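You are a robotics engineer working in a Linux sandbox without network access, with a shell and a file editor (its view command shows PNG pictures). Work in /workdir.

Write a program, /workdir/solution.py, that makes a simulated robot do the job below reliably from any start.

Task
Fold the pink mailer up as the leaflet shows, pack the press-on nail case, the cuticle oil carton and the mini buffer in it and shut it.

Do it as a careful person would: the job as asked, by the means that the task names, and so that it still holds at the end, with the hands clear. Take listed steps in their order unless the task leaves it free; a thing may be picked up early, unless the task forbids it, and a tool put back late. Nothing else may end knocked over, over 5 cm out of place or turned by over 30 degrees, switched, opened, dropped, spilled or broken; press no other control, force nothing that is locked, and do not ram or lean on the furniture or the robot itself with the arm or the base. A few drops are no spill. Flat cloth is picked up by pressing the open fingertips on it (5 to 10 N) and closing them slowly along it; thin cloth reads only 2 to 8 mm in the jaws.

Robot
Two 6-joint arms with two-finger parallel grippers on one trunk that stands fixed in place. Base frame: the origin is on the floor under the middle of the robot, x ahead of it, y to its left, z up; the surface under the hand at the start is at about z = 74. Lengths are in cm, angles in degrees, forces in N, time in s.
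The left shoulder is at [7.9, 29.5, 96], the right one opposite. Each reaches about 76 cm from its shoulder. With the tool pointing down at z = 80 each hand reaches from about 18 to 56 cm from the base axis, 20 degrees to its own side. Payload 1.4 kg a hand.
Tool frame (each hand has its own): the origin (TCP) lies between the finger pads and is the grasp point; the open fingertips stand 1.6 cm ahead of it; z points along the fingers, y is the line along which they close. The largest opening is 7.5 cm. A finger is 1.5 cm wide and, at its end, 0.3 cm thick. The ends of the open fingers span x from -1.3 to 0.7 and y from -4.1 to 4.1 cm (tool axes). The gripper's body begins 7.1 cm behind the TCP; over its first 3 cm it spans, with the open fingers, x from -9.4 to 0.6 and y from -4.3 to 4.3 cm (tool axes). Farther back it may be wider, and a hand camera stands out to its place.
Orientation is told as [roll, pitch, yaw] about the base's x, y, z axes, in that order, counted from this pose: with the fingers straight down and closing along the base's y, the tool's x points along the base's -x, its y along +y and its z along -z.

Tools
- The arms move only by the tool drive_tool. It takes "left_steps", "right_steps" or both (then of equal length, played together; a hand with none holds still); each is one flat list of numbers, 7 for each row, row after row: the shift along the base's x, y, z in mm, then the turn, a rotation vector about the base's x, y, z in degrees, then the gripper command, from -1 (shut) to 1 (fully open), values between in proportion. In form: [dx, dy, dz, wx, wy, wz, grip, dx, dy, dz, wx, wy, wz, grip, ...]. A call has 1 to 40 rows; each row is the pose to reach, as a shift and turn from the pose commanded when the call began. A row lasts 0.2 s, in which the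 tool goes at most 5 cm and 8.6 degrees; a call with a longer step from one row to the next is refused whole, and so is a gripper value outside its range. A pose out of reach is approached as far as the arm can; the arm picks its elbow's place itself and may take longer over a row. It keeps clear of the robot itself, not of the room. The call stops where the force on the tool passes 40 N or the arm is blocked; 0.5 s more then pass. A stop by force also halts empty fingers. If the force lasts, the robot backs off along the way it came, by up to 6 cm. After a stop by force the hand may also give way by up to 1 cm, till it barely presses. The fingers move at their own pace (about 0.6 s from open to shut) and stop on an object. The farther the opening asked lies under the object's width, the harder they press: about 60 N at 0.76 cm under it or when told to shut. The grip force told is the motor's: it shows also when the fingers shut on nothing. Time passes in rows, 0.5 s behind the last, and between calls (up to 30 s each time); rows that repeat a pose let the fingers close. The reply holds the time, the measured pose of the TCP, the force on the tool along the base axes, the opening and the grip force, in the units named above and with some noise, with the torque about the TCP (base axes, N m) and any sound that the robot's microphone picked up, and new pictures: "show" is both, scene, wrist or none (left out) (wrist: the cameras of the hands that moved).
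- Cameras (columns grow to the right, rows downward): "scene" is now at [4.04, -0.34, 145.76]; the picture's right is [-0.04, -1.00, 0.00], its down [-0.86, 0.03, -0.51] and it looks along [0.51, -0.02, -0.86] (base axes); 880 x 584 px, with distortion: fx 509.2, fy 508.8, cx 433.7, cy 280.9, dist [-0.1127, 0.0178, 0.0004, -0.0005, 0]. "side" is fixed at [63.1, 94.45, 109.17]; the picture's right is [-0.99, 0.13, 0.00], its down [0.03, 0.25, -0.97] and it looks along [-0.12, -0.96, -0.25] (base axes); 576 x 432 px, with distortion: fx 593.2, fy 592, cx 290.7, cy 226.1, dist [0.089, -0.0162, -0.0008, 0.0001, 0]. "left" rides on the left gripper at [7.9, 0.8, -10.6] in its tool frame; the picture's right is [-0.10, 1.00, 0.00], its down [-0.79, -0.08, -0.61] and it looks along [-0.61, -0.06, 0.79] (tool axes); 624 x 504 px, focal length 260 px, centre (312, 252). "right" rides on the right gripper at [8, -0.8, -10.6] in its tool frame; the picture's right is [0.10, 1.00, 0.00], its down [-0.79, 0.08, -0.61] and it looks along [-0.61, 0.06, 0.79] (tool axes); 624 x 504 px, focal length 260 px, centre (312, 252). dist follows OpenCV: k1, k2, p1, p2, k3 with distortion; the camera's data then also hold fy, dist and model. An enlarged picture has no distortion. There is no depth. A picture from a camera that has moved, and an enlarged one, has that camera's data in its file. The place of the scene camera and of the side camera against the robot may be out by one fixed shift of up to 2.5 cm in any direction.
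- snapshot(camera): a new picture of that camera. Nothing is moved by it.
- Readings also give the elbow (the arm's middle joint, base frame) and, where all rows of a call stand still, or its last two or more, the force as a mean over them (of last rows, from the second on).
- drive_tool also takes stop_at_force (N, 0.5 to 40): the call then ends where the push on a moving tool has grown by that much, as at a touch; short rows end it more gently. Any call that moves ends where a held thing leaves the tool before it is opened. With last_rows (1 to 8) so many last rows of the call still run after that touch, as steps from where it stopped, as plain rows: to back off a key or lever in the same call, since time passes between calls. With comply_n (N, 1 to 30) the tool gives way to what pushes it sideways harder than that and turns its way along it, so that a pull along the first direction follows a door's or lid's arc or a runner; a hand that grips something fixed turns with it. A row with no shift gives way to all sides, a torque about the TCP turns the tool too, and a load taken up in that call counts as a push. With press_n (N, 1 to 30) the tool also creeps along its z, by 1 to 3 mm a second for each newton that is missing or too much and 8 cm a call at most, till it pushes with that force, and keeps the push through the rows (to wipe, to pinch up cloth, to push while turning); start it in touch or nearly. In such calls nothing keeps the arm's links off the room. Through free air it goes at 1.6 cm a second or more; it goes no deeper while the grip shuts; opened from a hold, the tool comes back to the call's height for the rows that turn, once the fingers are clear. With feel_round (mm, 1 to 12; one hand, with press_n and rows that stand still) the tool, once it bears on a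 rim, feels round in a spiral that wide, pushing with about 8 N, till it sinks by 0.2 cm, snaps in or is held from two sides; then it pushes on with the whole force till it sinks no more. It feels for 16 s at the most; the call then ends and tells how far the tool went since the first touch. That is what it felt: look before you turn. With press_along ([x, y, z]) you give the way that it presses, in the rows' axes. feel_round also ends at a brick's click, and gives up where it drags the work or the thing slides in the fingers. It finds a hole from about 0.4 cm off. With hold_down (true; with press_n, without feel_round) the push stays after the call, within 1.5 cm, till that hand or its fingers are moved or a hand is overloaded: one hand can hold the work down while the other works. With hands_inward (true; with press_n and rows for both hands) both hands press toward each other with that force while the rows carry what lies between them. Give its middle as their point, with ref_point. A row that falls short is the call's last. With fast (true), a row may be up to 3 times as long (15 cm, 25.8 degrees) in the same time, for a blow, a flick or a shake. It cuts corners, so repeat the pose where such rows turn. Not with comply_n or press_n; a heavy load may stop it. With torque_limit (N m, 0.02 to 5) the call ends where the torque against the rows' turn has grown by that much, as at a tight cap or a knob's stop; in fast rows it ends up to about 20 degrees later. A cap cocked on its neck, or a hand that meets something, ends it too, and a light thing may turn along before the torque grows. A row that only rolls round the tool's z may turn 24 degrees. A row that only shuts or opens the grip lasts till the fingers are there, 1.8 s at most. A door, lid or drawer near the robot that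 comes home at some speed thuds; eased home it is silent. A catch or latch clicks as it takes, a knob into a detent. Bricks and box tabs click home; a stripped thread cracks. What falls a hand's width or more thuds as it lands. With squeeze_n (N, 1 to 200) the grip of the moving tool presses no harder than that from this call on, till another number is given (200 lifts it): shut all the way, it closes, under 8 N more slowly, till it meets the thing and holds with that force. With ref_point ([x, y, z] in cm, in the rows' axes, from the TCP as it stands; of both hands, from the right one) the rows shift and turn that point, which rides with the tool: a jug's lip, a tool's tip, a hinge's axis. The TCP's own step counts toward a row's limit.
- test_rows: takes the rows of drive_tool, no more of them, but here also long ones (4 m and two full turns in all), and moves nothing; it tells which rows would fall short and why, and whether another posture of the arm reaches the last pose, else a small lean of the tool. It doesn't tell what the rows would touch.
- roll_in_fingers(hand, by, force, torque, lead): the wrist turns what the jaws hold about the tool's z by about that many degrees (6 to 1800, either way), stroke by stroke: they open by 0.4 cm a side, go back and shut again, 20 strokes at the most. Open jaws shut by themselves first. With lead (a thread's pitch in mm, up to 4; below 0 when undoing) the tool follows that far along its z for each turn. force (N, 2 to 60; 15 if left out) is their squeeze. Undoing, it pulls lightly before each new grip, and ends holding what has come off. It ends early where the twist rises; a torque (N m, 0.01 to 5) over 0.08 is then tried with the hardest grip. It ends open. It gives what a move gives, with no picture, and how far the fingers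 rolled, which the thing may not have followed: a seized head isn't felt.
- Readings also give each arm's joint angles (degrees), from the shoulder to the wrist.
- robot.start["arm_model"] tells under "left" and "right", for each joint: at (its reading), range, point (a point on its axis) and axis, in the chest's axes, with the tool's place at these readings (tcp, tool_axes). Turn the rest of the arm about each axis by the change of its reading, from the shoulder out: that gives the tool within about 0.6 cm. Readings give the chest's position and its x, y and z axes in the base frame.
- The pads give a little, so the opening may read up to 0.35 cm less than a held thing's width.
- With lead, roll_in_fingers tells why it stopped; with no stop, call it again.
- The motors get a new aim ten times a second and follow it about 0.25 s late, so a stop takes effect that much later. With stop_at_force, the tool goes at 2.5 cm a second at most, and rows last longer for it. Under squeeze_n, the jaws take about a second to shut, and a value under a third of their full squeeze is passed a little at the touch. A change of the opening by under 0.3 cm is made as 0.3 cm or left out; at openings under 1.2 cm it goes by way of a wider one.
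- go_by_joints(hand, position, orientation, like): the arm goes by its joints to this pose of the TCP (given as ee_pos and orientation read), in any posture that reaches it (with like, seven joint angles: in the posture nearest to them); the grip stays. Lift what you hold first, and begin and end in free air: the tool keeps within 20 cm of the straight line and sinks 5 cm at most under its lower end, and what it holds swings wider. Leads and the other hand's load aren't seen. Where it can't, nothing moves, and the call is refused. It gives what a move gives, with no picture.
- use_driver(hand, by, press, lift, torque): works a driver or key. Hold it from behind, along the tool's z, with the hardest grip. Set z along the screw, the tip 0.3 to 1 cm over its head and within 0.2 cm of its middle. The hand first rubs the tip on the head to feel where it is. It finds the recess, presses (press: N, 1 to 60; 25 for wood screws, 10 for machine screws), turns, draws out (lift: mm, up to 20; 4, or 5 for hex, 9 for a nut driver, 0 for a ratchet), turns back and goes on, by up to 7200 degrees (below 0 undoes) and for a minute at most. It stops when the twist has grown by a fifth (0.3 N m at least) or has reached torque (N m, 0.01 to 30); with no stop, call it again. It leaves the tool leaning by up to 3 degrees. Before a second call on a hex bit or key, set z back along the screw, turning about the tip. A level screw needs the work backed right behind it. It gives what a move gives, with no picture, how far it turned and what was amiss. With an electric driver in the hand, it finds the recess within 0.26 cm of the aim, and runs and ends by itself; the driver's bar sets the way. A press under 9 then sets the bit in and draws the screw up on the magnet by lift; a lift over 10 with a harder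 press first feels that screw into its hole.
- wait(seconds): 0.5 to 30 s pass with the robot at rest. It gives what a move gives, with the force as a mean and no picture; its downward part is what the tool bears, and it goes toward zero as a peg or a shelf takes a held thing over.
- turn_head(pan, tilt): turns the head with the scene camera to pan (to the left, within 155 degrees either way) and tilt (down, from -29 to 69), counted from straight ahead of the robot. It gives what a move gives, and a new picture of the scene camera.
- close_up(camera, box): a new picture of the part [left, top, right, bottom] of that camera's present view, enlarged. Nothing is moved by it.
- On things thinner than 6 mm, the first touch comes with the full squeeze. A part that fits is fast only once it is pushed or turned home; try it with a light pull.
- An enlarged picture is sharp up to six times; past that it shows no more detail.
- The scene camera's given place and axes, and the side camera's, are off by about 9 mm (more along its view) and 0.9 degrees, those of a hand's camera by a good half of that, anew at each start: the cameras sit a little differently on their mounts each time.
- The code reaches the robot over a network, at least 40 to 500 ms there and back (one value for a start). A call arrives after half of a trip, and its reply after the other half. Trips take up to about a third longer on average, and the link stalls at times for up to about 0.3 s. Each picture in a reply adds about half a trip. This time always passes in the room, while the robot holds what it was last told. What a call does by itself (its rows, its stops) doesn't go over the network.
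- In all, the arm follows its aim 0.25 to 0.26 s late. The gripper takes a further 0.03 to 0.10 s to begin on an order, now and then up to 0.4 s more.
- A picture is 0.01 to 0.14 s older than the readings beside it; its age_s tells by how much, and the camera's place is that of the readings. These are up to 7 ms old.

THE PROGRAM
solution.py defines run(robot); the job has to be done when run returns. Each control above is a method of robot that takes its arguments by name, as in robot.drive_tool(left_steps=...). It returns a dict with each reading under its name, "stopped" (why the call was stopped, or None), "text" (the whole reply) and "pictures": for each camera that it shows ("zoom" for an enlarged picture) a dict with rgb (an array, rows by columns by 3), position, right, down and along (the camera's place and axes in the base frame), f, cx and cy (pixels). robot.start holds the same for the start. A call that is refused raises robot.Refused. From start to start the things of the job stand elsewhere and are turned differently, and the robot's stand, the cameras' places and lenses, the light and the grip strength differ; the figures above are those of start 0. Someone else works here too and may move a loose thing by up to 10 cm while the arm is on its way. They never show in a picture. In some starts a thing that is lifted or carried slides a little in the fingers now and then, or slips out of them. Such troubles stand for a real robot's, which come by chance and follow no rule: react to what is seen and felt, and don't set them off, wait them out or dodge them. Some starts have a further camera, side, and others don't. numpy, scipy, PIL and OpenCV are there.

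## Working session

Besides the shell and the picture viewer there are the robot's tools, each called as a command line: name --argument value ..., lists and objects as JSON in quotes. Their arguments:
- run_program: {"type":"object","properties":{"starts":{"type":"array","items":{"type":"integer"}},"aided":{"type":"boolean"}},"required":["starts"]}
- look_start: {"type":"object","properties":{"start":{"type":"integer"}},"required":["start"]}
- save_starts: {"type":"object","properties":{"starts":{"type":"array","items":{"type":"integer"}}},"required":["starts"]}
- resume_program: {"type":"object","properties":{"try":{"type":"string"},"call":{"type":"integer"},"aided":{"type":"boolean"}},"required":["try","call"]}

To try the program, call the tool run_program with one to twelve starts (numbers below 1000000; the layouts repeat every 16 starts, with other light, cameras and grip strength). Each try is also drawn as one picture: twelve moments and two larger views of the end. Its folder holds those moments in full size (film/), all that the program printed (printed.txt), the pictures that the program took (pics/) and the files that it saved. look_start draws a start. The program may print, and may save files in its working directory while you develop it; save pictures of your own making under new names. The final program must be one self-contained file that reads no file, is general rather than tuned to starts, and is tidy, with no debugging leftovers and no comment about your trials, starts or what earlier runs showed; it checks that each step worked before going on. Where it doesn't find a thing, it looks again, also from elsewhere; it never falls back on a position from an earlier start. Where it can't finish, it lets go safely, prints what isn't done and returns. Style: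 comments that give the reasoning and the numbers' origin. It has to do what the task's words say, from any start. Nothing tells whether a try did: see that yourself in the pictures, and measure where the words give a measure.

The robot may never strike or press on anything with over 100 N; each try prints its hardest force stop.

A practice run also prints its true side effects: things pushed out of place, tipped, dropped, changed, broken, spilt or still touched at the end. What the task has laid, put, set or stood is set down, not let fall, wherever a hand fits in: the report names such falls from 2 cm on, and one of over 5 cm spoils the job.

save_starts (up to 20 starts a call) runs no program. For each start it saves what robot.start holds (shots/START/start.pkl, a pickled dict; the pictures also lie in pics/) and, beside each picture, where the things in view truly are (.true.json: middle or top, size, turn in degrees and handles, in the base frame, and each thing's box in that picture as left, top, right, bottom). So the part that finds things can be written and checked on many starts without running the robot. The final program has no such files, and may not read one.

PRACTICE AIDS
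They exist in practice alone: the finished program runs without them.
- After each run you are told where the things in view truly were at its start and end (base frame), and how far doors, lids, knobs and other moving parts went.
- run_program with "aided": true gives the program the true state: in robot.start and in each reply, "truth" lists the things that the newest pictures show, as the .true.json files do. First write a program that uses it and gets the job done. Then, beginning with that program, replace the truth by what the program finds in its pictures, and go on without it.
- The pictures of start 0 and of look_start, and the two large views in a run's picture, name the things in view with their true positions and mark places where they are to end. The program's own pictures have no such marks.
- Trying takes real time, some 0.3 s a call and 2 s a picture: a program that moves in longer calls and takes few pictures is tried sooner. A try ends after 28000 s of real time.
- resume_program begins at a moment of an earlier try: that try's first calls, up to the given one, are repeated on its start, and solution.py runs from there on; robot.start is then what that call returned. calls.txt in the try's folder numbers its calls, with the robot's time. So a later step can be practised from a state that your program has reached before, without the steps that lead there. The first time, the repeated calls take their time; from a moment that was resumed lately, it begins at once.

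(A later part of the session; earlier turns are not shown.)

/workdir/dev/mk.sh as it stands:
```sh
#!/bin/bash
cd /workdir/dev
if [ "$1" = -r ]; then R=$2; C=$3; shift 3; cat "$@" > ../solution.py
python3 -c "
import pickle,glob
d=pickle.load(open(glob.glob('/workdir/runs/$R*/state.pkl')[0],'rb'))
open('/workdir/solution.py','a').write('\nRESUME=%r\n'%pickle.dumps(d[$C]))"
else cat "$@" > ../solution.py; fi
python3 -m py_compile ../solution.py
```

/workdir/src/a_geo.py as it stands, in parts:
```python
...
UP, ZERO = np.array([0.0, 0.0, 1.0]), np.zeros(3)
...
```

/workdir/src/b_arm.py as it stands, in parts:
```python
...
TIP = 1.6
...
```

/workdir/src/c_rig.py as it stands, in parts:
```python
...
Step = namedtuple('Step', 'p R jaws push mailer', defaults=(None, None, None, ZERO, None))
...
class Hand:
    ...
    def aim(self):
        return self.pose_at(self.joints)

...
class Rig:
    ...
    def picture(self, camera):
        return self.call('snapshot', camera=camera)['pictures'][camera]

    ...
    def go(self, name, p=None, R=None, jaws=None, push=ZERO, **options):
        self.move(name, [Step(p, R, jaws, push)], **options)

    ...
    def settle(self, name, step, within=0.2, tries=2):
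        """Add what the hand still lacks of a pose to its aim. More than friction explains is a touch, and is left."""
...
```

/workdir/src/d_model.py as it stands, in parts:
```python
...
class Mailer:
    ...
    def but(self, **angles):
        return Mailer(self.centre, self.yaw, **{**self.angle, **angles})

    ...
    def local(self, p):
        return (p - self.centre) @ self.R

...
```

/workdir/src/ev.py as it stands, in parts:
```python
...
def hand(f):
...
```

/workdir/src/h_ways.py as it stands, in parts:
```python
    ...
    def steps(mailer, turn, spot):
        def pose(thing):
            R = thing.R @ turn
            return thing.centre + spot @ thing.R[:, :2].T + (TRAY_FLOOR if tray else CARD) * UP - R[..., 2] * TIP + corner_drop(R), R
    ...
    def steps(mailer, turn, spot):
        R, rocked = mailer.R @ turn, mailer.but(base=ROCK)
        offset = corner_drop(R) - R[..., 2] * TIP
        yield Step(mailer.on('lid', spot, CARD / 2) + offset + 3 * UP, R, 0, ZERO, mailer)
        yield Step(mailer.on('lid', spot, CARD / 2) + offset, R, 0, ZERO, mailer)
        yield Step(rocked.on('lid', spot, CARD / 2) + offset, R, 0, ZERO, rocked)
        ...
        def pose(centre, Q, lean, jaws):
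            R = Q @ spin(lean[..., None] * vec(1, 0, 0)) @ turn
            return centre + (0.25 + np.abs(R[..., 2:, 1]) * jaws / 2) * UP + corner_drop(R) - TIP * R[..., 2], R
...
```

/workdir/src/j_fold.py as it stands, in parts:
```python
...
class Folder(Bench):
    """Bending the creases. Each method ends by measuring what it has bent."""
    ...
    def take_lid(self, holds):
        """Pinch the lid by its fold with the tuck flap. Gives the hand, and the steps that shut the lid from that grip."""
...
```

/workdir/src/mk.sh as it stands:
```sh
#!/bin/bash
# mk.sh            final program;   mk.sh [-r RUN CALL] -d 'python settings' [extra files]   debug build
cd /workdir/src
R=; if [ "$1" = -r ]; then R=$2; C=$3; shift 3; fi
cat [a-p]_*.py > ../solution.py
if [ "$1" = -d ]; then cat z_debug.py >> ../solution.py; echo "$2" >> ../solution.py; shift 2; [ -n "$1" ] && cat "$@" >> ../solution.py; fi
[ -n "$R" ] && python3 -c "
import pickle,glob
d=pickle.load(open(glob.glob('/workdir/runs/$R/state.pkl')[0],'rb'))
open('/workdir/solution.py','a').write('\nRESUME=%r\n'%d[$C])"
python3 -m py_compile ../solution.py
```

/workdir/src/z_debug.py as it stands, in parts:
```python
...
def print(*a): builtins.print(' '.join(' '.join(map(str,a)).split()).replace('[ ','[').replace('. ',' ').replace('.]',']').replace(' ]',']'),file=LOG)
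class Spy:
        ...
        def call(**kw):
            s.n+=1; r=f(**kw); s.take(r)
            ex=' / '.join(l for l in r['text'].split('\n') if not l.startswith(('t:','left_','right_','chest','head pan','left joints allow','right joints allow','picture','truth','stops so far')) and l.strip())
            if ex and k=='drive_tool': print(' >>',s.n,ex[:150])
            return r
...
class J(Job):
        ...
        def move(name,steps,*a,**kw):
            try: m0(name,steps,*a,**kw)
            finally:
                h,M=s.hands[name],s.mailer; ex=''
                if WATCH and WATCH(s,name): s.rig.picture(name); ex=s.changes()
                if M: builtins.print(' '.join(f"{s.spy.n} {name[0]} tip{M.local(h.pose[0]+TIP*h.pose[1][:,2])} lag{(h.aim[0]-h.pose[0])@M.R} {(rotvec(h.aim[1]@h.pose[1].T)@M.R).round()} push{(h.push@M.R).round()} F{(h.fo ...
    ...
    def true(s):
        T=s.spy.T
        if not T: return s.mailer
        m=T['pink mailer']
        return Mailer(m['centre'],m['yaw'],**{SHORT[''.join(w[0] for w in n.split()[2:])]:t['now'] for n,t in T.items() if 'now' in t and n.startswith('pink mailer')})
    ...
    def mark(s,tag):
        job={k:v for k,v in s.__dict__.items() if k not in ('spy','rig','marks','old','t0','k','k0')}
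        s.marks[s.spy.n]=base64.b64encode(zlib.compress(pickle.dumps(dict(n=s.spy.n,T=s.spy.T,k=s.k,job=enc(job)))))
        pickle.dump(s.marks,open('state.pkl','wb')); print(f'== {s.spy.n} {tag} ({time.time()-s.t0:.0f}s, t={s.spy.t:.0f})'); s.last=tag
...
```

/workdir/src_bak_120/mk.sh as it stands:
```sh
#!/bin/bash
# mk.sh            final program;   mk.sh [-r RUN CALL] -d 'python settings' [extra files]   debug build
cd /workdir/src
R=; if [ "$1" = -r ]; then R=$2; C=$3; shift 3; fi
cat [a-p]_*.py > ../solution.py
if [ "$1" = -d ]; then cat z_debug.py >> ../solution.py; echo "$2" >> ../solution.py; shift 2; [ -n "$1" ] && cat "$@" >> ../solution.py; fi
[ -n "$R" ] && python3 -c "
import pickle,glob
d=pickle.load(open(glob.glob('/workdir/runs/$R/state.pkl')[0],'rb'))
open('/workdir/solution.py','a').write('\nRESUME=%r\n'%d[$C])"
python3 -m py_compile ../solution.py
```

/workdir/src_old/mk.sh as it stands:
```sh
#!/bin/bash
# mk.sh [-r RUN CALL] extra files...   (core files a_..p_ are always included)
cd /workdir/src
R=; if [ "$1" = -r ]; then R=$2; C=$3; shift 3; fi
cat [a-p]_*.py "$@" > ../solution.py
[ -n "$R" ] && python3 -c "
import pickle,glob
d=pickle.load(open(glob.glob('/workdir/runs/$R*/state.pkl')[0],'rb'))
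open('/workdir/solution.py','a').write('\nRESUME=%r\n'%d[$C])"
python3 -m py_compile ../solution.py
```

```bash
cd /workdir/src; cat l_job.py k_pack.py
```

```text
# ---------------------------------------------------------------- the job

# The arms are short and their wrists turn little, so each stage has its own best place and turn for the base (x, y, yaw).
FOR_WING = {'R': (36, -12, -135), 'L': (32, -11, -88)}
FOR_WALLS, FOR_SIDES, FOR_PACKING, FOR_LID = (38, -12, -135), (41, -11, -84), (37, -9, -90), (39, -7, -162)
FOR_REFOLD = {'wingR': (33, -13, -128), 'wingL': (36, -16, -88)}
UPRIGHT_WING, TURNED_EAR = 78, 74
TRIES = 7
EARS = ('fearR', 'bearR', 'fearL', 'bearL')
HOLDS = {'L': [AT_EAR], 'R': [AT_SIDE]}


def wing_sweeps(name, rest):
    """A finger that fits under a low wing may lack the reach to fold it right over. Then it first raises it for a better one."""
    return [sweep_over(name, 168, 10.6, rest)] + [sweep_over(name, 85, 10.6, rest, 1.3)] * (rest < 35)


def wing_works(mailer, side):
    name, holds = 'wing' + side, [ON_LID[side]]
    rest = mailer.angle[name]
    return ([({}, [flip_up(name, 12)], holds)] * (rest < 7)
            + [({name: angle}, wing_sweeps(name, angle), holds) for angle in {max(rest, 14), max(rest, 40)}])


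def side_works(side):
    ears = dict.fromkeys(EARS, 90)
    return [(ears, [roll_over(side)], HOLDS[side]), ({**ears, **dict.fromkeys(wall_creases(side), 90)}, [press_top(side, 14)], [])]


def side_doubts(side):
    return {'outer' + side: 24, 'inner' + side: 24, 'back': 10, 'front': 4}


FRONT_WORKS = [({'back': 78, 'lid': -55}, ways, holds) for ways, holds in (([sweep_over('front', FRONT_BEND, 19, 0)], [BY_FRONT]), ([rock_back()], []))]


class Job(Packer):
    """The steps of the leaflet. The wings are bent first, because they are the only handles that the flat blank has."""

    def __init__(self, robot):
        super().__init__(robot)
        self.clicks, self.presses = dict.fromkeys(SIGN, 0), dict.fromkeys(SIGN, 0)
        self.flips, self.shuts, self.jammed = dict.fromkeys(SIGN, 0), 0, False

    def raise_wing(self):
        """The blank is hard to turn before it has a handle, so the wing that has more room as it lies comes first."""
        def task(side):
            return (*FOR_WING[side][:2], FOR_WING[side][2] if handles(self.mailer) else self.mailer.yaw), wing_works(self.mailer, side)

        def merit(side):
            return best_stand(self.space, self.mailer, *task(side))[0] + 0.1 * (side == 'L') + self.mailer.angle['wing' + side]
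        sides = [side for side in SIGN if self.mailer.angle['wing' + side] <= UPRIGHT_WING]
        side = sides[0] if len(sides) == 1 else max(sides, key=merit)
        name = 'wing' + side
        self.stand(*task(side))
        for _ in range(2):
            if self.mailer.angle[name] < 7:
                self.flips[side] += 1
                self.flip(name, [ON_LID[side]], (9, 11, 13, 15)[self.flips[side] % 4])
        if self.mailer.angle[name] >= 7:
            self.sweep(wing_sweeps(name, self.mailer.angle[name]), name, [ON_LID[side]])

    def raise_back(self):
        self.stand(FOR_WALLS, [({}, Z_FOLDS, [BY_BACK])] + FRONT_WORKS)
        self.back_wall()
        self.survey(back=15, lid=15)

    def raise_front(self):
        self.stand(FOR_WALLS, FRONT_WORKS)
        self.sweep([sweep_over('front', FRONT_BEND, 19, self.mailer.angle['front'])], 'front', [BY_FRONT])

    def turn_ear(self, name):
        """The place is chosen for the ears that are still to come too, which saves sliding."""
        later = [ear for ear in EARS if self.mailer.angle[ear] <= TURNED_EAR]
        self.stand(FOR_SIDES, [(dict.fromkeys(later[:k], 90), [swing_in(ear)], [AT_FRONT]) for k, ear in enumerate(later)] + side_works('L')[:1])
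        self.swing(name, [AT_FRONT])

    def close_side(self, side):
        clicks = self.rig.clicks
        try:
            if self.mailer.stands(side):
                self.presses[side] += 1
                self.press_tabs(side, 9 + 5 * self.presses[side])
            else:
                self.stand(FOR_SIDES, side_works(side), 0.9)
                # Once the walls are locked, an ear that stands out over the flap can't give way to it.
                for ear in EARS[:2] if side == 'R' and self.mailer.angle['outerR'] < 20 else ():
                    if self.mailer.angle[ear] < 82:
                        self.swing(ear, HOLDS[side])
                self.side_wall(side, HOLDS[side])
        finally:
            self.clicks[side] += self.rig.clicks - clicks
        self.survey(**side_doubts(side))
        if self.clicks[side] > 1:
            self.mailer = self.mailer.but(**dict.fromkeys(wall_creases(side), 90)).settled()

    def square_wing(self, name):
        """A wing that leans inward is in the tuck flap's way, and one that leans outward catches on the side wall."""
        if self.mailer.angle[name] > 90:
            self.stand(self.mailer.pose, [({}, [EASE_WING[name]], [AT_FRONT])])
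            self.twist(EASE_WING[name], name, 90)
        else:
            self.stand(FOR_REFOLD[name], [({}, [refold(name)], [AT_FRONT])])
            self.refold_wing(name)

    def lid_work(self):
        # On an upright lid the hand pushes straight down, and the mailer needs no holding.
        return {'tuck': max(self.mailer.angle['tuck'], 65)}, [tuck_in()], [AT_FRONT] * (self.mailer.angle['lid'] < -20)

    def bend_tuck(self):
        self.stand(FOR_LID, [({}, [BEND_TUCK], [AT_FRONT]), self.lid_work()])
        self.twist(BEND_TUCK, 'tuck', 65)

    def close_lid(self):
        if self.jammed:
            self.square_wing(min(EASE_WING, key=self.mailer.angle.get))
        self.stand(FOR_LID, [self.lid_work()])
        self.shuts += 1
        try:
            self.shut(self.lid_work()[2], min(23 + 3 * self.shuts, 31))
        except Failed as trouble:
            self.mailer = self.mailer.but(tuck=min(self.mailer.angle['tuck'], 98))
            self.jammed = isinstance(trouble, Jammed)
            raise
        self.survey(lid=25, tuck=10)

    def stages(self):
        """Lists of steps. A step is a name, whether it is done, the work, and the creases in doubt if that breaks off."""
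        def bent(name, least):
            return lambda: self.mailer.angle[name] > least

        def side_wall(side):
            # Each of its two tabs clicks as it goes home.
            return ('roll the side walls in', lambda: self.mailer.stands(side) and max(self.clicks[side], self.presses[side]) > 1,
                    partial(self.close_side, side), side_doubts(side))
        yield [('find the mailer', lambda: self.mailer is not None, self.survey, {})]
        yield [('bend the wings', lambda some=some: some(self.mailer.angle['wing' + side] > UPRIGHT_WING for side in SIGN),
                self.raise_wing, {'wingR': 26, 'wingL': 26}) for some in (any, all)]
        yield [('raise the back wall', bent('back', 52), self.raise_back, {'back': 20, 'lid': 20, 'wingR': 10})]
        yield [('raise the front wall', bent('front', 70), self.raise_front, {'front': 26, 'fearR': 11, 'fearL': 11})]
        yield [('turn the ears in', bent(ear, TURNED_EAR), partial(self.turn_ear, ear), {'back': 10, ear: 24}) for ear in EARS] + [side_wall('L')]
        yield [side_wall('R')]
        yield [('pack the ' + name, lambda name=name: name in self.packed, partial(self.pack, name), {}) for name in GOODS]
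        yield [('put the tray back', lambda: self.tray_home is None or norm(self.space.things[TRAY].centre - self.tray_home) < 2.5,
                lambda: self.drag_tray(self.tray_home), {})]
        for name in EASE_WING:
            yield [('set the wings square', lambda name=name: 82 < self.mailer.angle[name] < 96, partial(self.square_wing, name), {'lid': 10, name: 10})]
        yield [('bend the tuck flap', bent('tuck', 45), self.bend_tuck, {'lid': 22, 'tuck': 25})]
        yield [('shut the lid', bent('lid', 83), self.close_lid, {'lid': 30, 'tuck': 20})]

    def recover(self, creases):
        for _ in range(3):
            try:
                self.back_off()
                self.space.things = {name: thing for name, thing in self.space.things.items() if name == TRAY}
                self.survey(**creases)
                return
            except Failed as trouble:
                print(f'While getting clear: {trouble}.')

    def attempt(self, text, work, creases):
        """After any trouble, get clear and look at everything again."""
        try:
            work()
        except Failed as trouble:
            print(f'Trying to {text}: {trouble}.')
            self.recover(creases)

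    def finish(self, stage):
        """Work at the first step that is not done, for a later look may show that an earlier one has failed."""
        tries = [0] * len(stage)
        while True:
            k = next((k for k, (_, done, *_) in enumerate(stage) if not done()), None)
            if k is None or tries[k] == TRIES:
                return [] if k is None else stage[k:]
            tries[k] += 1
            self.attempt(stage[k][0], *stage[k][2:])

    def do(self):
        stages = list(self.stages())
        for k, stage in enumerate(stages):
            left = self.finish(stage)
            if left:
                self.recover({})
                print('Not done: ' + ', '.join(dict.fromkeys(text for text, *_ in sum(stages[k + 1:], left))) + '.')
                return
        print('The mailer is folded, packed and shut.')


def run(robot):
    Job(robot).do()
# ---------------------------------------------------------------- packing

GOODS = (CASE, CARTON, BUFFER)
# Place and turn in the mailer, or their mirror image. They leave room for the fingers, the tuck flap and the wings.
PLACES = {CASE: (-2.6, 1.8, 0), CARTON: (-1.5, -2.9, 0), BUFFER: (5.7, 0.7, 90)}
SOFT_GRIP = 6
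SNUG = 1.0  # just over the floor the carton is moved up to the case, for the tuck flap comes down 1.1 cm inside the front wall


class Packer(Folder):
    """Moving the goods from the tray into the mailer."""

    def __init__(self, robot):
        super().__init__(robot)
        self.tray_home, self.packed = None, {}

    def find_goods(self):
        """Survey the table, and find each of the goods that are still to be packed closely."""
        self.survey()
        view, tray = self.head_view(gaze=self.gaze), self.space.things[TRAY]
        self.space.things = {TRAY: tray}
        for name in GOODS:
            with suppress(Failed):
                if name not in self.packed:
                    thing, view = self.search(Thing(name, tray.centre + TRAY_FLOOR * UP, 0), view if self.gaze == GAZES[0] else None)
                    around = thing.centre + 10 * vec(list(product((-1, 1), (-1, 1), (0,))))
                    self.space.things[name] = find(self.head_view(around), self.wood, thing, 2)[0]

    def spot(self, name, view, thing, radius, turn=12):
        """A thing where a hand's view shows it, or None. Glare may leave no more of the carton than its end."""
        seen, score = find(view, self.woods[name], thing, radius, turn)
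        return seen if score > (0.1 if thing.name == CARTON else 0.2) else None

    def look_at(self, name, thing, radius):
        """Put a hand's pose right by where its camera shows a thing."""
        hand, view = self.hands[name], self.hand_view(name)
        seen = self.spot(name, view, thing, radius)
        if seen:
            turn = rot(UP, np.clip(thing.yaw - seen.yaw, -8, 8))
            hand.shift, hand.turn = hand.shift + thing.centre - view.pivot - turn @ (seen.centre - view.pivot), turn @ hand.turn
        return bool(seen)

    def in_hand(self, name, thing, p, R):
        """Where a held thing would be if the hand were back at a pose. So a grip off its middle shows, and so does a slide."""
        hand, view = self.hands[name], self.hand_view(name)
        view.turn, view.shift = R @ hand.pose[1].T, p - hand.pose[0]
        if np.abs(hand.opening - thing.size[1:]).min() > 0.7:
            raise Failed(f'the {thing.name} has left the jaws')
        return self.spot(name, view, thing, 2.5, 1) or thing

    def look_in(self, name):
        """Find one of the goods in the mailer, whose walls hide it from the head. It is packed if the lid's flaps pass it."""
        hand = self.prepare([look_in()], []).hand
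        view = self.look(hand)
        thing = self.spot(hand, view, Thing(name, self.mailer.at(0, 0, CARD), 0), 9, 90)
        if not thing:
            raise Failed(f'the {name} is not to be seen')
        u, v, _ = self.mailer.local(thing.corners()).T
        self.space.things.pop(name, None)
        if self.mailer.gap('base', thing.centre) < 0.5 and ((np.abs(u).max() < 8.6 and v.min() > -4.2) or not self.can_pick(thing)):
            self.packed[name] = self.mailer.local(thing.centre)
        return thing

    def drag_tray(self, goal):
        """Fingertips pull the tray by its floor, as nearly from ahead of its middle as they can, so that it keeps its turn."""
        tray = self.space.things[TRAY]
        spots, heading = vec(list(product((-5, -2.5, 0, 2.5, 5), np.arange(-8, 8.1, 4 / 3)))), (unit(goal - tray.centre) @ tray.R)[:2]
        spots = spots[np.argsort(np.abs(spots @ (-heading[1], heading[0])) - 0.3 * spots @ heading)[:22]]
        plan = self.prepare([press_on(spots, 10, [tray.moved(p, tray.yaw) for p in np.linspace(tray.centre, goal, 3)], tray)], [])
        if not self.look_at(plan.hand, tray, 3):
            raise Failed('the tray is not where it was')
        steps = plan.steps(self.mailer)
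        self.touch_down(plan.hand, *steps[1:3])
        self.rig.move(plan.hand, steps[3:], stride=1.2)
        self.held = plan
        self.find_goods()

    def can_pick(self, thing):
        plan = choose(self.space, self.mailer, [pick_and_put(thing)], [])
        return plan and plan.room > 0.8

    def fetch_tray(self, name, radius):
        """Draw the tray no farther than brings one of the goods within a radius of a shoulder."""
        things, table = self.space.things, self.space.table
        tray, thing = things[TRAY], things[name]
        self.tray_home = tray.centre if self.tray_home is None else self.tray_home

        def cost(shift):
            X = np.concatenate([tray.underside() + k * shift for k in (0.5, 1)])
            room = min(table.map.read(table.free, X).min(), table.map.read(table.inside, X).min() + 1,
                       *[self.mailer.gap(panel, X + UP).min() - 5 for panel in PANELS])
            reach = min(norm((thing.centre + shift - foot)[:2]) for foot in FOOT.values())
            return norm(shift) + 4 * max(reach - radius, 0) + 20 * max(1 - room, 0)
        shift = min(vec(list(product(range(-30, 11, 2), range(-20, 21, 2), (0,)))), key=cost)
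        if norm(shift) < 2 or tray.gap(thing.centre) > 0:
            raise Failed(f'no hand gets at the {name}')
        self.drag_tray(tray.centre + shift)

    def goals_for(self, name):
        u, v, yaw = PLACES[name]
        sides = [np.sign(self.packed[CASE][0] * PLACES[CASE][0])] if CASE in self.packed else (1, -1)
        return [(side * u, v, yaw + half) for side in sides for half in (0, 180)]

    def lower(self, name, step, offsets, push):
        """Come down to a pose by way of offsets from it. Friction sends the hand sideways as it sets off, so it is put right at each."""
        hand = self.hands[name]
        self.rig.move(name, [Step(step.p + offsets[0], step.R)], stride=0.8)
        for offset in offsets[1:]:
            lack = np.clip(step.p + offset - hand.pose[0], (-1.4, -1.4, -4), 1.4)
            self.rig.go(name, hand.aim[0] + lack, push=-push * UP * (offset is offsets[-1]), stride=0.4)

    def pick(self, plan, thing):
        """Gives the pose in which the jaws closed."""
        rig, hand, steps = self.rig, self.hands[plan.hand], plan.steps(self.mailer)
        seen = self.look_at(hand.name, thing, 3)
        rig.move(hand.name, steps[1:2], stride=1.5)
        if not self.look_at(hand.name, thing, 2 if seen else 3):
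            raise Failed(f'the {thing.name} is not where it was')
        self.lower(hand.name, steps[2], [2.3 * UP, 1.8 * UP, ZERO], 3)
        if self.feel(hand.name, thing.centre[2], 1.0) < -1.3:
            raise Failed(f'a finger came down on the {thing.name}')
        rig.go(hand.name, hand.aim[0] + (steps[3].p[2] + 0.1 - hand.aim[0][2]) * UP)
        rig.go(hand.name, jaws=0, squeeze_n=SOFT_GRIP, rest=4)
        if np.abs(hand.opening - thing.size[1:]).min() > 0.7:
            raise Failed(f'the jaws missed the {thing.name}')
        p, R = hand.pose
        self.space.things.pop(thing.name, None)
        self.space.loads[hand.name] = (thing.underside() - p) @ R
        rig.go(hand.name, p + 2.8 * UP, stride=0.8)
        return p, R

    def put(self, plan, thing, p, R):
        hand, steps = self.hands[plan.hand], plan.steps(self.mailer)
        # It stays low until it is beside the mailer, so that it would not fall far.
        beside = self.mailer.at(19 * np.sign(self.mailer.local(p)[0]), -1, steps[5].p[2] - TABLE)
        if self.space.room(hand.name, beside[None], steps[4].R[None], hand.opening, self.mailer)[0] > 1 and norm(p - self.mailer.centre) > 22:
            self.travel(hand.name, beside, steps[4].R)
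        self.travel(hand.name, steps[4].p, steps[4].R)
        self.look(hand.name)
        off = (self.in_hand(hand.name, thing, p, R).centre - p) @ R - (thing.centre - steps[3].p) @ steps[3].R
        step = Step(steps[6].p - steps[6].R @ (off * (1, 0, 1)), steps[6].R)
        self.rig.go(hand.name, step.p + 7.2 * UP, step.R)
        self.set_down(hand.name, step, SNUG * self.mailer.v * (thing.name == CARTON))

    def set_down(self, name, step, aside=ZERO):
        """Lower what a hand holds until it bears on what is under it, and only then let go."""
        rig, hand = self.rig, self.hands[name]
        self.lower(name, step, [3.2 * UP, 2.2 * UP] + [0.8 * UP, 0.7 * UP + aside] * bool(aside.any()) + [aside], 2.5)
        if hand.pose[0][2] > step.p[2] + 2.3:
            raise Failed('what the hand holds has caught on something')
        rig.go(name, jaws=hand.opening + 1.0, push=-1.5 * UP, rest=2)
        self.space.loads = {}
        rig.go(name, hand.aim[0] + 8 * UP, stride=1)

    def pack(self, name):
        self.find_goods()
        thing = self.space.things.get(name)
        if not thing or self.mailer.gap('base', thing.centre) < 0.5:
            thing = self.look_in(name)
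        if name in self.packed:
            return
        way = pick_and_put(thing, self.goals_for(name))
        if self.mailer.gap('base', thing.centre) > 0.5:
            if not self.can_pick(thing):
                return self.fetch_tray(name, 49)
            if best_stand(self.space, self.mailer, FOR_PACKING, [({}, [way], [])])[0] < -2:
                return self.fetch_tray(name, 44)
            self.stand(FOR_PACKING, [({}, [way], [])])
        plan = self.prepare([way], [])
        p, R = self.pick(plan, thing)
        try:
            self.put(plan, thing, p, R)
        except Failed:
            if self.space.loads and self.hands[plan.hand].opening > 1:
                self.travel(plan.hand, p + 3.2 * UP, R)
                self.set_down(plan.hand, Step(p, R))
            raise
        self.look_in(name)
```

```bash
cd /workdir/runs; ls -d 09[5-9]* 100* 12*; for r in 097* 100*; do echo "--- $r"; ls $r | head -20; tail -25 $r/printed.txt | cut -c1-330; done
```

```text
095_start3
096_start3
097_start3
098_start3
099_start3
100_start3
120_start13
121_start13
--- 097_start3
calls.txt
film.png
fit773.jpg
fit777.jpg
printed.txt
solution.py
state.pkl
  771 PLAN room 2.5 right spot[2.9 4.2] z[-0.3 -0.1 -1. ] x[ 1.  -0.  -0.3] | hold None
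  773 look r q0.93 fix[-0.6  1.2  0.3][ 1. -6. -0.] lid~6 tuck~93 [38.5 -4.3]-156 
  777 look r q0.86 fix[-0.8  1.1  0.1][ 3. -5.  0.] lid~44 tuck~99 [38.2 -3.6]-156 lid=42 tuck=99
[2.6 3.7] (np.float64(-3.5747505623137137), array(-0.))
    li48/50 tu126/119  l0.0 F8,4,-1
    li56/58 tu126/118  l0.0 F7,3,0
    li64/67 tu126/117  l0.0 F7,4,2
    li72/78 tu126/115  l0.0 F8,4,2
    li76/82 tu102/98  l0.0 F-7,-5,2
    li82/86 tu96/98  l0.0 F-7,-3,2
    li91/91 tu87/96  l0.0 F-6,-4,6
  792 tucked [37.8 -3.3]-156 lid=91 tuck=96 r[ 0.2 -1.6  6.4] o4.26 F[-6. -4.  6.]
== MARK 792 tucked (47s)
  794 left [37.6 -3.3]-156 lid=48 r[-0.2 -0.4 14.6] o4.29 F[-0. -0. -3.]
--- 100_start3
calls.txt
film.png
fit801.jpg
printed.txt
solution.py
  794 F [37.8 -3.3]-156 lid=91 tuck=96 r[ 0.3 -1.6  6.3] o4.26 F[-3. -3. 13.]
  796 F [37.8 -3.3]-156  r[ 0.3 -1.5  6.3] o4.26 F[-3. -3. 18.]
  798 F [37.8 -3.3]-156  r[ 0.5 -1.3  6.2] o4.26 F[-2. -3. 25.]
  800 left [37.8 -3.3]-156  r[ 0.8 -1.3 19. ] o4.29 F[ 1.  1. -4.]
  801 look r q0.87 fix[0.1 2.1 0.3][ 8. -7.  1.] lid~84 tuck~95 [37.8 -3.3]-156 
```

```bash
cd /workdir/src; ./lg 121_start13 830 900; W=190 ./tt 121_start13 850 897
```

```text
838 measure r 0.2 lid~-51/-50 tuck~71/69 wingR~94/94 wingL~95/95 {lid=-50 tuck=69}
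== 838 shut the lid 211s
838 PLAN tuck_in 2.4 r| l
841 look r 0.5 lid~-51/-50 tuck~70/69 
847-856 follow tuck 137/141 [1.4 3.5 5.6]
866 measure r 0.5 lid~-48/-49 
898 stock lid~51/48 tuck~103/104 
== 898 shut the lid 365s
898 PLAN tuck_in 1.2 l [0 23.6] z[-0.5 0.1 -0.9] x[0.9 0.1 -0.5]
851 r [0.4 13.6 13.6] lag[-0.4 0 -0] p[-1 -4 -3] F[2 7 7] o5.04 {tuck=112}
853 r [0.3 11.8 13.4] lag[-0.3 0.4 -0.1] p[-2 -5 -4] F[-5 7 0] o3.46 {lid=-54 tuck=130}
855 r [0.2 11.2 12.5] lag[-0.2 0.1 0.1] p[-2 -4 -4] F[1 4 6] o3.18 {tuck=141}
858 r [0.1 11.5 12.2] lag[-0.1 -0.1 0.3] F[1 2 3] o0.64 {lid=-50 tuck=172}
860 l [-3.6 -5.6 2.4] lag[-0 -0.2 -0.2] F[5 -8 0] o3.02
862 l [-2.5 -5 8] lag[0.3 -0.4 -0] F[0 -1 -3] o3.02
864 l [-7.4 -51.6 37.8] lag[-0.1 -0.5 -0.3] F[-6 0 6] o7.5
868 r [-0.4 0.3 12.8] lag[0.4 0.4 0.1] F[4 4 -1] o0.62 {lid=38 x=39.9}
870 r [-0.2 -1 11.4] lag[0.1 -0.1 -0.1] p[-0 -2 -2] F[3 6 2] o1.79 {lid=49 tuck=153}
872 r [-0.1 -2.4 9.4] lag[0.1 -0 0.2] p[-0 -1 -3] F[4 7 2] o3.06 {lid=62 tuck=132}
874 r [-0 -3 7.9] lag[0 -0.3 0.2] p[-0 -1 -3] F[2 8 2] o3.49 {lid=72 tuck=125}
876 r [0.4 -3.3 8] lag[-0.4 -0.5 0.6] p[-0 -1 -3] F[-4 -5 -0] o3.83 {lid=75 tuck=110}
878 r [0.5 -3.2 8.8] lag[-0.5 -0.7 0.7] p[-0 -1 -3] F[-4 -4 1] o4.13 {tuck=103}
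880 r [0.4 -3.1 8.6] lag[-0.4 -0.8 0.7] p[-0 -1 -3] F[-5 -2 0] o4.13 {lid=83}
882 r [0.8 -3 6.7] lag[-0.7 -0.1 0.3] p[0 -0 -4] F[6 3 5] o1.62 {lid=92 x=39.2}
884 r [0.8 -3.1 6.3] lag[-0.7 -0.1 0.1] p[0 0 -6] F[5 2 8] o1.63
886 r [0.8 -2.8 6.3] lag[-0.7 -1.1 0.1] p[-0 0 -8] F[4 5 10] o0.0
888 r [0.9 -2.8 6.1] lag[-0.8 -1.1 0.3] p[0 0 -15] F[4 4 18] o0.0
890 r [1 -2.7 5.9] lag[-0.9 -1.2 0.5] p[0 0 -21] F[2 1 25] o0.0
892 r [1.4 -2.4 5.4] lag[-1.3 -1.5 1.1] p[0 0 -26] F[1 1 27] o0.0
894 r [1.2 -1.9 16.1] lag[0.2 -0.5 0.3] F[0 -1 -4] o0.0 {lid=48}
896 r [5.7 37.4 37.3] lag[0 -0.2 0.1] F[-2 -1 -3] o7.5
```

```bash
cd /workdir/src; cat > x1.py <<'EOF'
def shut(self, holds, force):
    rig, (hand, steps) = self.rig, self.take_lid(holds)
    rig.move(hand.name, steps[:5], stride=1.2)
    for step in steps[5:]:
        rig.move(hand.name, [step], stride=0.8)
    self.mailer = M = self.mailer.but(lid=90, tuck=90)
    self.mark('pressed')
    n = hand.name
    R = hand.aim[1]
    def at(v, z): return M.at(0, v, z) - TIP * R[:, 2]
    def check(tag):
        p = hand.pose[0]
        rig.move(n, [Step(p, R)], stride=0.5)
        rig.move(n, [Step(p + 1.8 * UP, R)], stride=0.2, rest=3)
        rig.picture(n); T = self.true()
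        print(tag, self.spy.n, 'lid', T.angle['lid'], 'tuck', T.angle['tuck'], 'wings', T.angle['wingL'], T.angle['wingR'], 'front', T.angle['front'], 'clicks', rig.clicks)
        if T.angle['lid'] > 88:
            rig.go(n, p + 12 * UP); rig.picture(n); print('stays', self.true().angle['lid'])
            raise Quit
    def press(v, f, rest=3):
        rig.go(n, at(v, 7.6), R, stride=0.6)
        rig.settle(n, Step(at(v, 7.6), R))
        rig.go(n, hand.aim[0] - UP, R, push=-8 * UP, stride=0.4)
        for g in (18, f):
            rig.go(n, push=-g * UP, stride=0.6, rest=rest)
        rig.picture(n); T = self.true()
        print('press', v, f, M.local(hand.pose[0] + TIP * hand.pose[1][:, 2]), hand.force, 'lid', T.angle['lid'], 'tuck', T.angle['tuck'])
    press(-4.8, 20); check('A')
    press(-4.8, 27); check('B')
    press(-4.8, 20, 39); rig.call('wait', seconds=20); check('C')
    press(-1.0, 27); check('D')
    try:
        press(-4.8, 34)
    except Failed as e: print(e)
    check('E')
    raise Quit
Folder.shut = shut
EOF
./mk.sh -r 119_start13 763 -d 'TRIES=2; MAX_TIME=1500' x1.py; grep -n "heard\|click" /workdir/runs/100_start3/calls.txt | tail -5; tail -12 /workdir/runs/100_start3/calls.txt | cut -c1-200
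```

```text
790 1294.0 s drive_tool
791 1294.2 s snapshot
792 1294.5 s snapshot
793 1296.0 s drive_tool
794 1296.2 s snapshot
795 1297.7 s drive_tool
796 1297.9 s snapshot
797 1299.4 s drive_tool
798 1299.6 s snapshot
799 1307.5 s drive_tool
800 1307.7 s snapshot
801 1308.1 s snapshot
```

resume_program --try "119_start13" --call 763 --aided true

```text
start 13: the program ran to its end; ended at 1763 s after 106 calls; force stops 0; side effects: none; picture: runs/122_start13/film.png
truly, at the start (base frame, cm): pink mailer middle [34.6, -12.1, 74.1], turned -148.0 degrees; press-on nail case middle [62.6, 8.4, 75.2], turned -180.0 degrees; pink mailer inside top [34.9, -12.4, 74.3], turned -148.0 degrees; cuticle oil carton middle [62.6, 15.6, 75.2], turned -180.0 degrees; mini buffer middle [62.6, 21.2, 75.2], turned -180.0 degrees; pink mailer front wall middle [29.8, -4.5, 74.1], turned to 0.0 degrees (shut 90.0, open 0.0); pink mailer right outer wall middle [23.6, -19.0, 74.1], turned to -0.0 degrees (shut 90.0, open 0.0); pink mailer back wall middle [39.5, -19.8, 74.1], turned to -0.0 degrees (shut 90.0, open 0.0); pink mailer right front ear middle [19.6, -11.0, 74.1], turned to -0.0 degrees (shut 90.0, open 0.0); pink mailer right wall top middle [20.7, -20.9, 74.1], turned to 0.0 degrees (shut 90.0, open 0.0); pink mailer left front ear middle [40.1, 1.9, 74.1], turned to -0.0 degrees (shut 90.0, open 0.0); pink mailer right back ear middle [29.2, -26.1, 74.1], turned to 0.0 degrees (shut 90.0, open 0.0); pink mailer right inner wall middle [17.8, -22.7, 74.1], turned to 0.0 degrees (shut 90.0, open 0.0); pink mailer left outer wall middle [45.6, -5.2, 74.1], turned to -0.0 degrees (shut 90.0, open 0.0); pink mailer left back ear middle [49.7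, -13.2, 74.1], turned to 0.0 degrees (shut 90.0, open 0.0); pink mailer lid middle [44.2, -27.3, 74.1], turned to -0.0 degrees (shut 90.0, open 0.0)
truly, at the end (base frame, cm): pink mailer middle [39.3, -6.7, 74.1], turned -173.0 degrees; press-on nail case middle [42.2, -8.5, 75.1], turned 8.0 degrees; pink mailer inside top [39.4, -7.1, 74.3], turned -173.0 degrees; cuticle oil carton middle [40.5, -3.4, 75.1], turned 7.0 degrees; mini buffer middle [33.9, -7.4, 75.1], turned 95.0 degrees; pink mailer tuck flap middle [38.8, -2.5, 85.3], turned to 103.8 degrees (shut 90.0, open 0.0); pink mailer lid middle [39.5, -8.0, 84.2], turned to 48.6 degrees (shut 90.0, open 0.0); pink mailer right lid wing middle [30.8, -7.5, 82.4], turned to 93.7 degrees (shut 90.0, open 0.0); pink mailer right wall top middle [29.8, -7.8, 80.5], turned to 89.6 degrees (shut 90.0, open 0.0); pink mailer left lid wing middle [47.7, -5.5, 82.4], turned to 94.6 degrees (shut 90.0, open 0.0); pink mailer front wall middle [38.6, -0.8, 77.3], turned to 89.5 degrees (shut 90.0, open 0.0); pink mailer right front ear middle [29.5, -4.5, 77.2], turned to 89.5 degrees (shut 90.0, open 0.0); pink mailer right inner wall middle [30.2, -7.8, 77.4], turned to 89.7 degrees (shut 90.0, open 0.0); pink mailer left wall top middle [48.8, -5.5, 80.5], turned to 80.4 degrees (shut 90.0, open 0.0); pink mailer right outer wall middle [29.5, -7.8, 77.3], turned to 89.6 degrees (shut 90.0, open 0.0); pink mailer back wall middle [40.0, -12.5, 77.3], turned to 91.2 degrees (shut 90.0, open 0.0)
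truly, parts that move: pink mailer front wall turns from 90 (shut) to 0 (open) degrees: 0 at the start, 0 to 91.2 on the way, 89.5 at the end; pink mailer right outer wall turns from 90 (shut) to 0 (open) degrees: -0 at the start, -0 to 89.6 on the way, 89.6 at the end; pink mailer back wall turns from 90 (shut) to 0 (open) degrees: -0 at the start, -0 to 91.3 on the way, 91.2 at the end; pink mailer right front ear turns from 90 (shut) to 0 (open) degrees: -0 at the start, -0 to 89.5 on the way, 89.5 at the end; pink mailer right wall top turns from 90 (shut) to 0 (open) degrees: 0 at the start, 0 to 89.7 on the way, 89.6 at the end; pink mailer left front ear turns from 90 (shut) to 0 (open) degrees: -0 at the start, -0 to 89.5 on the way, 89.5 at the end; pink mailer right back ear turns from 90 (shut) to 0 (open) degrees: 0 at the start, 0 to 89.5 on the way, 89.5 at the end; pink mailer right inner wall turns from 90 (shut) to 0 (open) degrees: 0 at the start, 0 to 89.7 on the way, 89.7 at the end
stays 48.6
```

```bash
cd /workdir/src; tail -14 ../runs/122_start13/log.txt | cut -c1-250; W=190 ./tt 122_start13 840 899
```

```text
808 look r by0.6 [0.1 0.3 -0.8][0 1 2] lid~-62/-61 tuck~0/1 topL~90/80 innerL~90/99 d[-0.1 0.2]1
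812 grip tuck 0.22
822 measure r by0.3 [0 -0.4 -1.1][-3 3 2] lid~-51/-50 tuck~68/69 wingR~93/94 wingL~95/95 topL~90/80 innerL~90/99 d[-0.1 0.1]-1 {lid=-50 tuck=69}
== 822 shut the lid (213s, t=1685)
822 PLAN tuck_in 2.4 r [0 23.6] z[-0.5 0.1 -0.9] x[0.9 0.1 -0.5] | l [-4 -8.6] z[-0.3 -0 -1] x[1 -0 -0.3]
824 look r by0.4 [0.2 0.8 -0.1][0 1 1] lid~-51/-50 tuck~69/69 topL~90/80 innerL~90/99 d[-0.1 0.2]-1
827-832 follow tuck 137/143 [1.4 3 5.6] {lid=-56 tuck=143}
838 measure r by0.4 [0 0.2 -0.5][-0 1 1] lid~-48/-49 topL~90/80 innerL~90/99 d[-0.2 0.1]-0 {lid=-49 tuck=172}
== 848 pressed (322s, t=1731)
press -4.8 20 [0.3 -5 6] [-3 -1.8 22.5] lid 91.5 tuck 103.0
A 858 lid 85.3 tuck 103.0 wings 94.6 93.7 front 89.5 clicks 0
press -4.8 27 [1.1 -4.4 5.3] [-2.1 1 28.8] lid 91.5 tuck 102.9
B 867 lid 89.0 tuck 102.9 wings 94.6 93.7 front 89.5 clicks 0
stays 48.6
840 r [-0.2 -1.1 11.2] lag[0.1 0 0.1] p[-0 -2 -2] F[4 7 3] o1.93
841 r [-0.1 -2.3 9.3] lag[0.1 -0 0.3] p[-0 -1 -3] F[4 8 2] o2.96
842 r [-0 -2.9 7.9] lag[0 -0.3 0.1] p[-0 -1 -3] F[3 9 2] o3.7
843 r [0.4 -2.9 8.2] lag[-0.4 -0.8 0.3] p[-0 -1 -3] F[-3 -5 1] o4.1
844 r [0.4 -3.2 8.8] lag[-0.4 -0.7 0.6] p[-0 -1 -3] F[-5 -3 1] o4.09
845 r [0.5 -3.2 8.6] lag[-0.4 -0.8 0.7] p[0 -1 -3] F[-5 -4 -1] o4.08
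846 r [0.7 -3.1 6.8] lag[-0.7 -0.1 0.2] p[-0 -0 -4] F[6 3 4] o1.67
847 r [0.7 -3.1 6.4] lag[-0.7 -0.1 0] p[0 0 -6] F[5 2 9] o1.68
848 r [0.7 -2.8 6.4] lag[-0.7 -1.2 0.1] p[0 0 -8] F[5 4 11] o0.0
849 r [0 -3.8 7.7] lag[-0 -0.9 -0.1] F[0 2 -2] o0.0
850 r [0 -4.5 7.7] lag[-0 -1.1 -0.2] F[4 5 2] o0.0
851 r [0 -4.8 7.7] lag[-0.1 -1.1 -0.3] F[4 6 2] o0.0
852 r [0.2 -5 6.3] lag[-0.2 -0.8 0.1] p[0 0 -8] F[4 6 10] o0.0
853 r [0.3 -5.1 6.1] lag[-0.4 -0.7 0.4] p[0 0 -18] F[3 2 21] o0.0
854 r [0.3 -5 6] lag[-0.3 -0.8 0.4] p[0 0 -20] F[3 1 23] o0.0
856 r [-0.1 -4.8 6.6] lag[0.4 -0.3 -0.5] F[-1 -5 3] o0.0
857 r [0.1 -4.6 7.8] lag[0.2 -0.4 0.1] F[-0 -1 -4] o0.0
859 r [0.1 -4.6 7.5] lag[-0.1 -0.2 0.1] F[1 -0 2] o0.0
860 r [0.1 -4.7 7.7] lag[-0.2 -0.3 -0] F[6 4 2] o0.0
861 r [0.4 -4.6 6.3] lag[-0.4 -0.4 0.3] p[0 0 -8] F[1 -1 12] o0.0
862 r [0.6 -4.6 6] lag[-0.6 -0.3 0.6] p[0 0 -18] F[3 -0 22] o0.0
863 r [1.1 -4.4 5.3] lag[-1.1 -0.6 1.3] p[0 0 -27] F[2 -1 29] o0.0
865 r [0.3 -4.7 6.5] lag[0.7 0.2 -1.2] F[-3 -4 5] o0.0
866 r [0.8 -4.2 7.1] lag[0.2 -0.2 0] F[-1 0 -3] o0.0
868 r [0.8 -4.2 17.1] lag[0.2 -0.2 0.2] F[-1 -1 -2] o0.0
```

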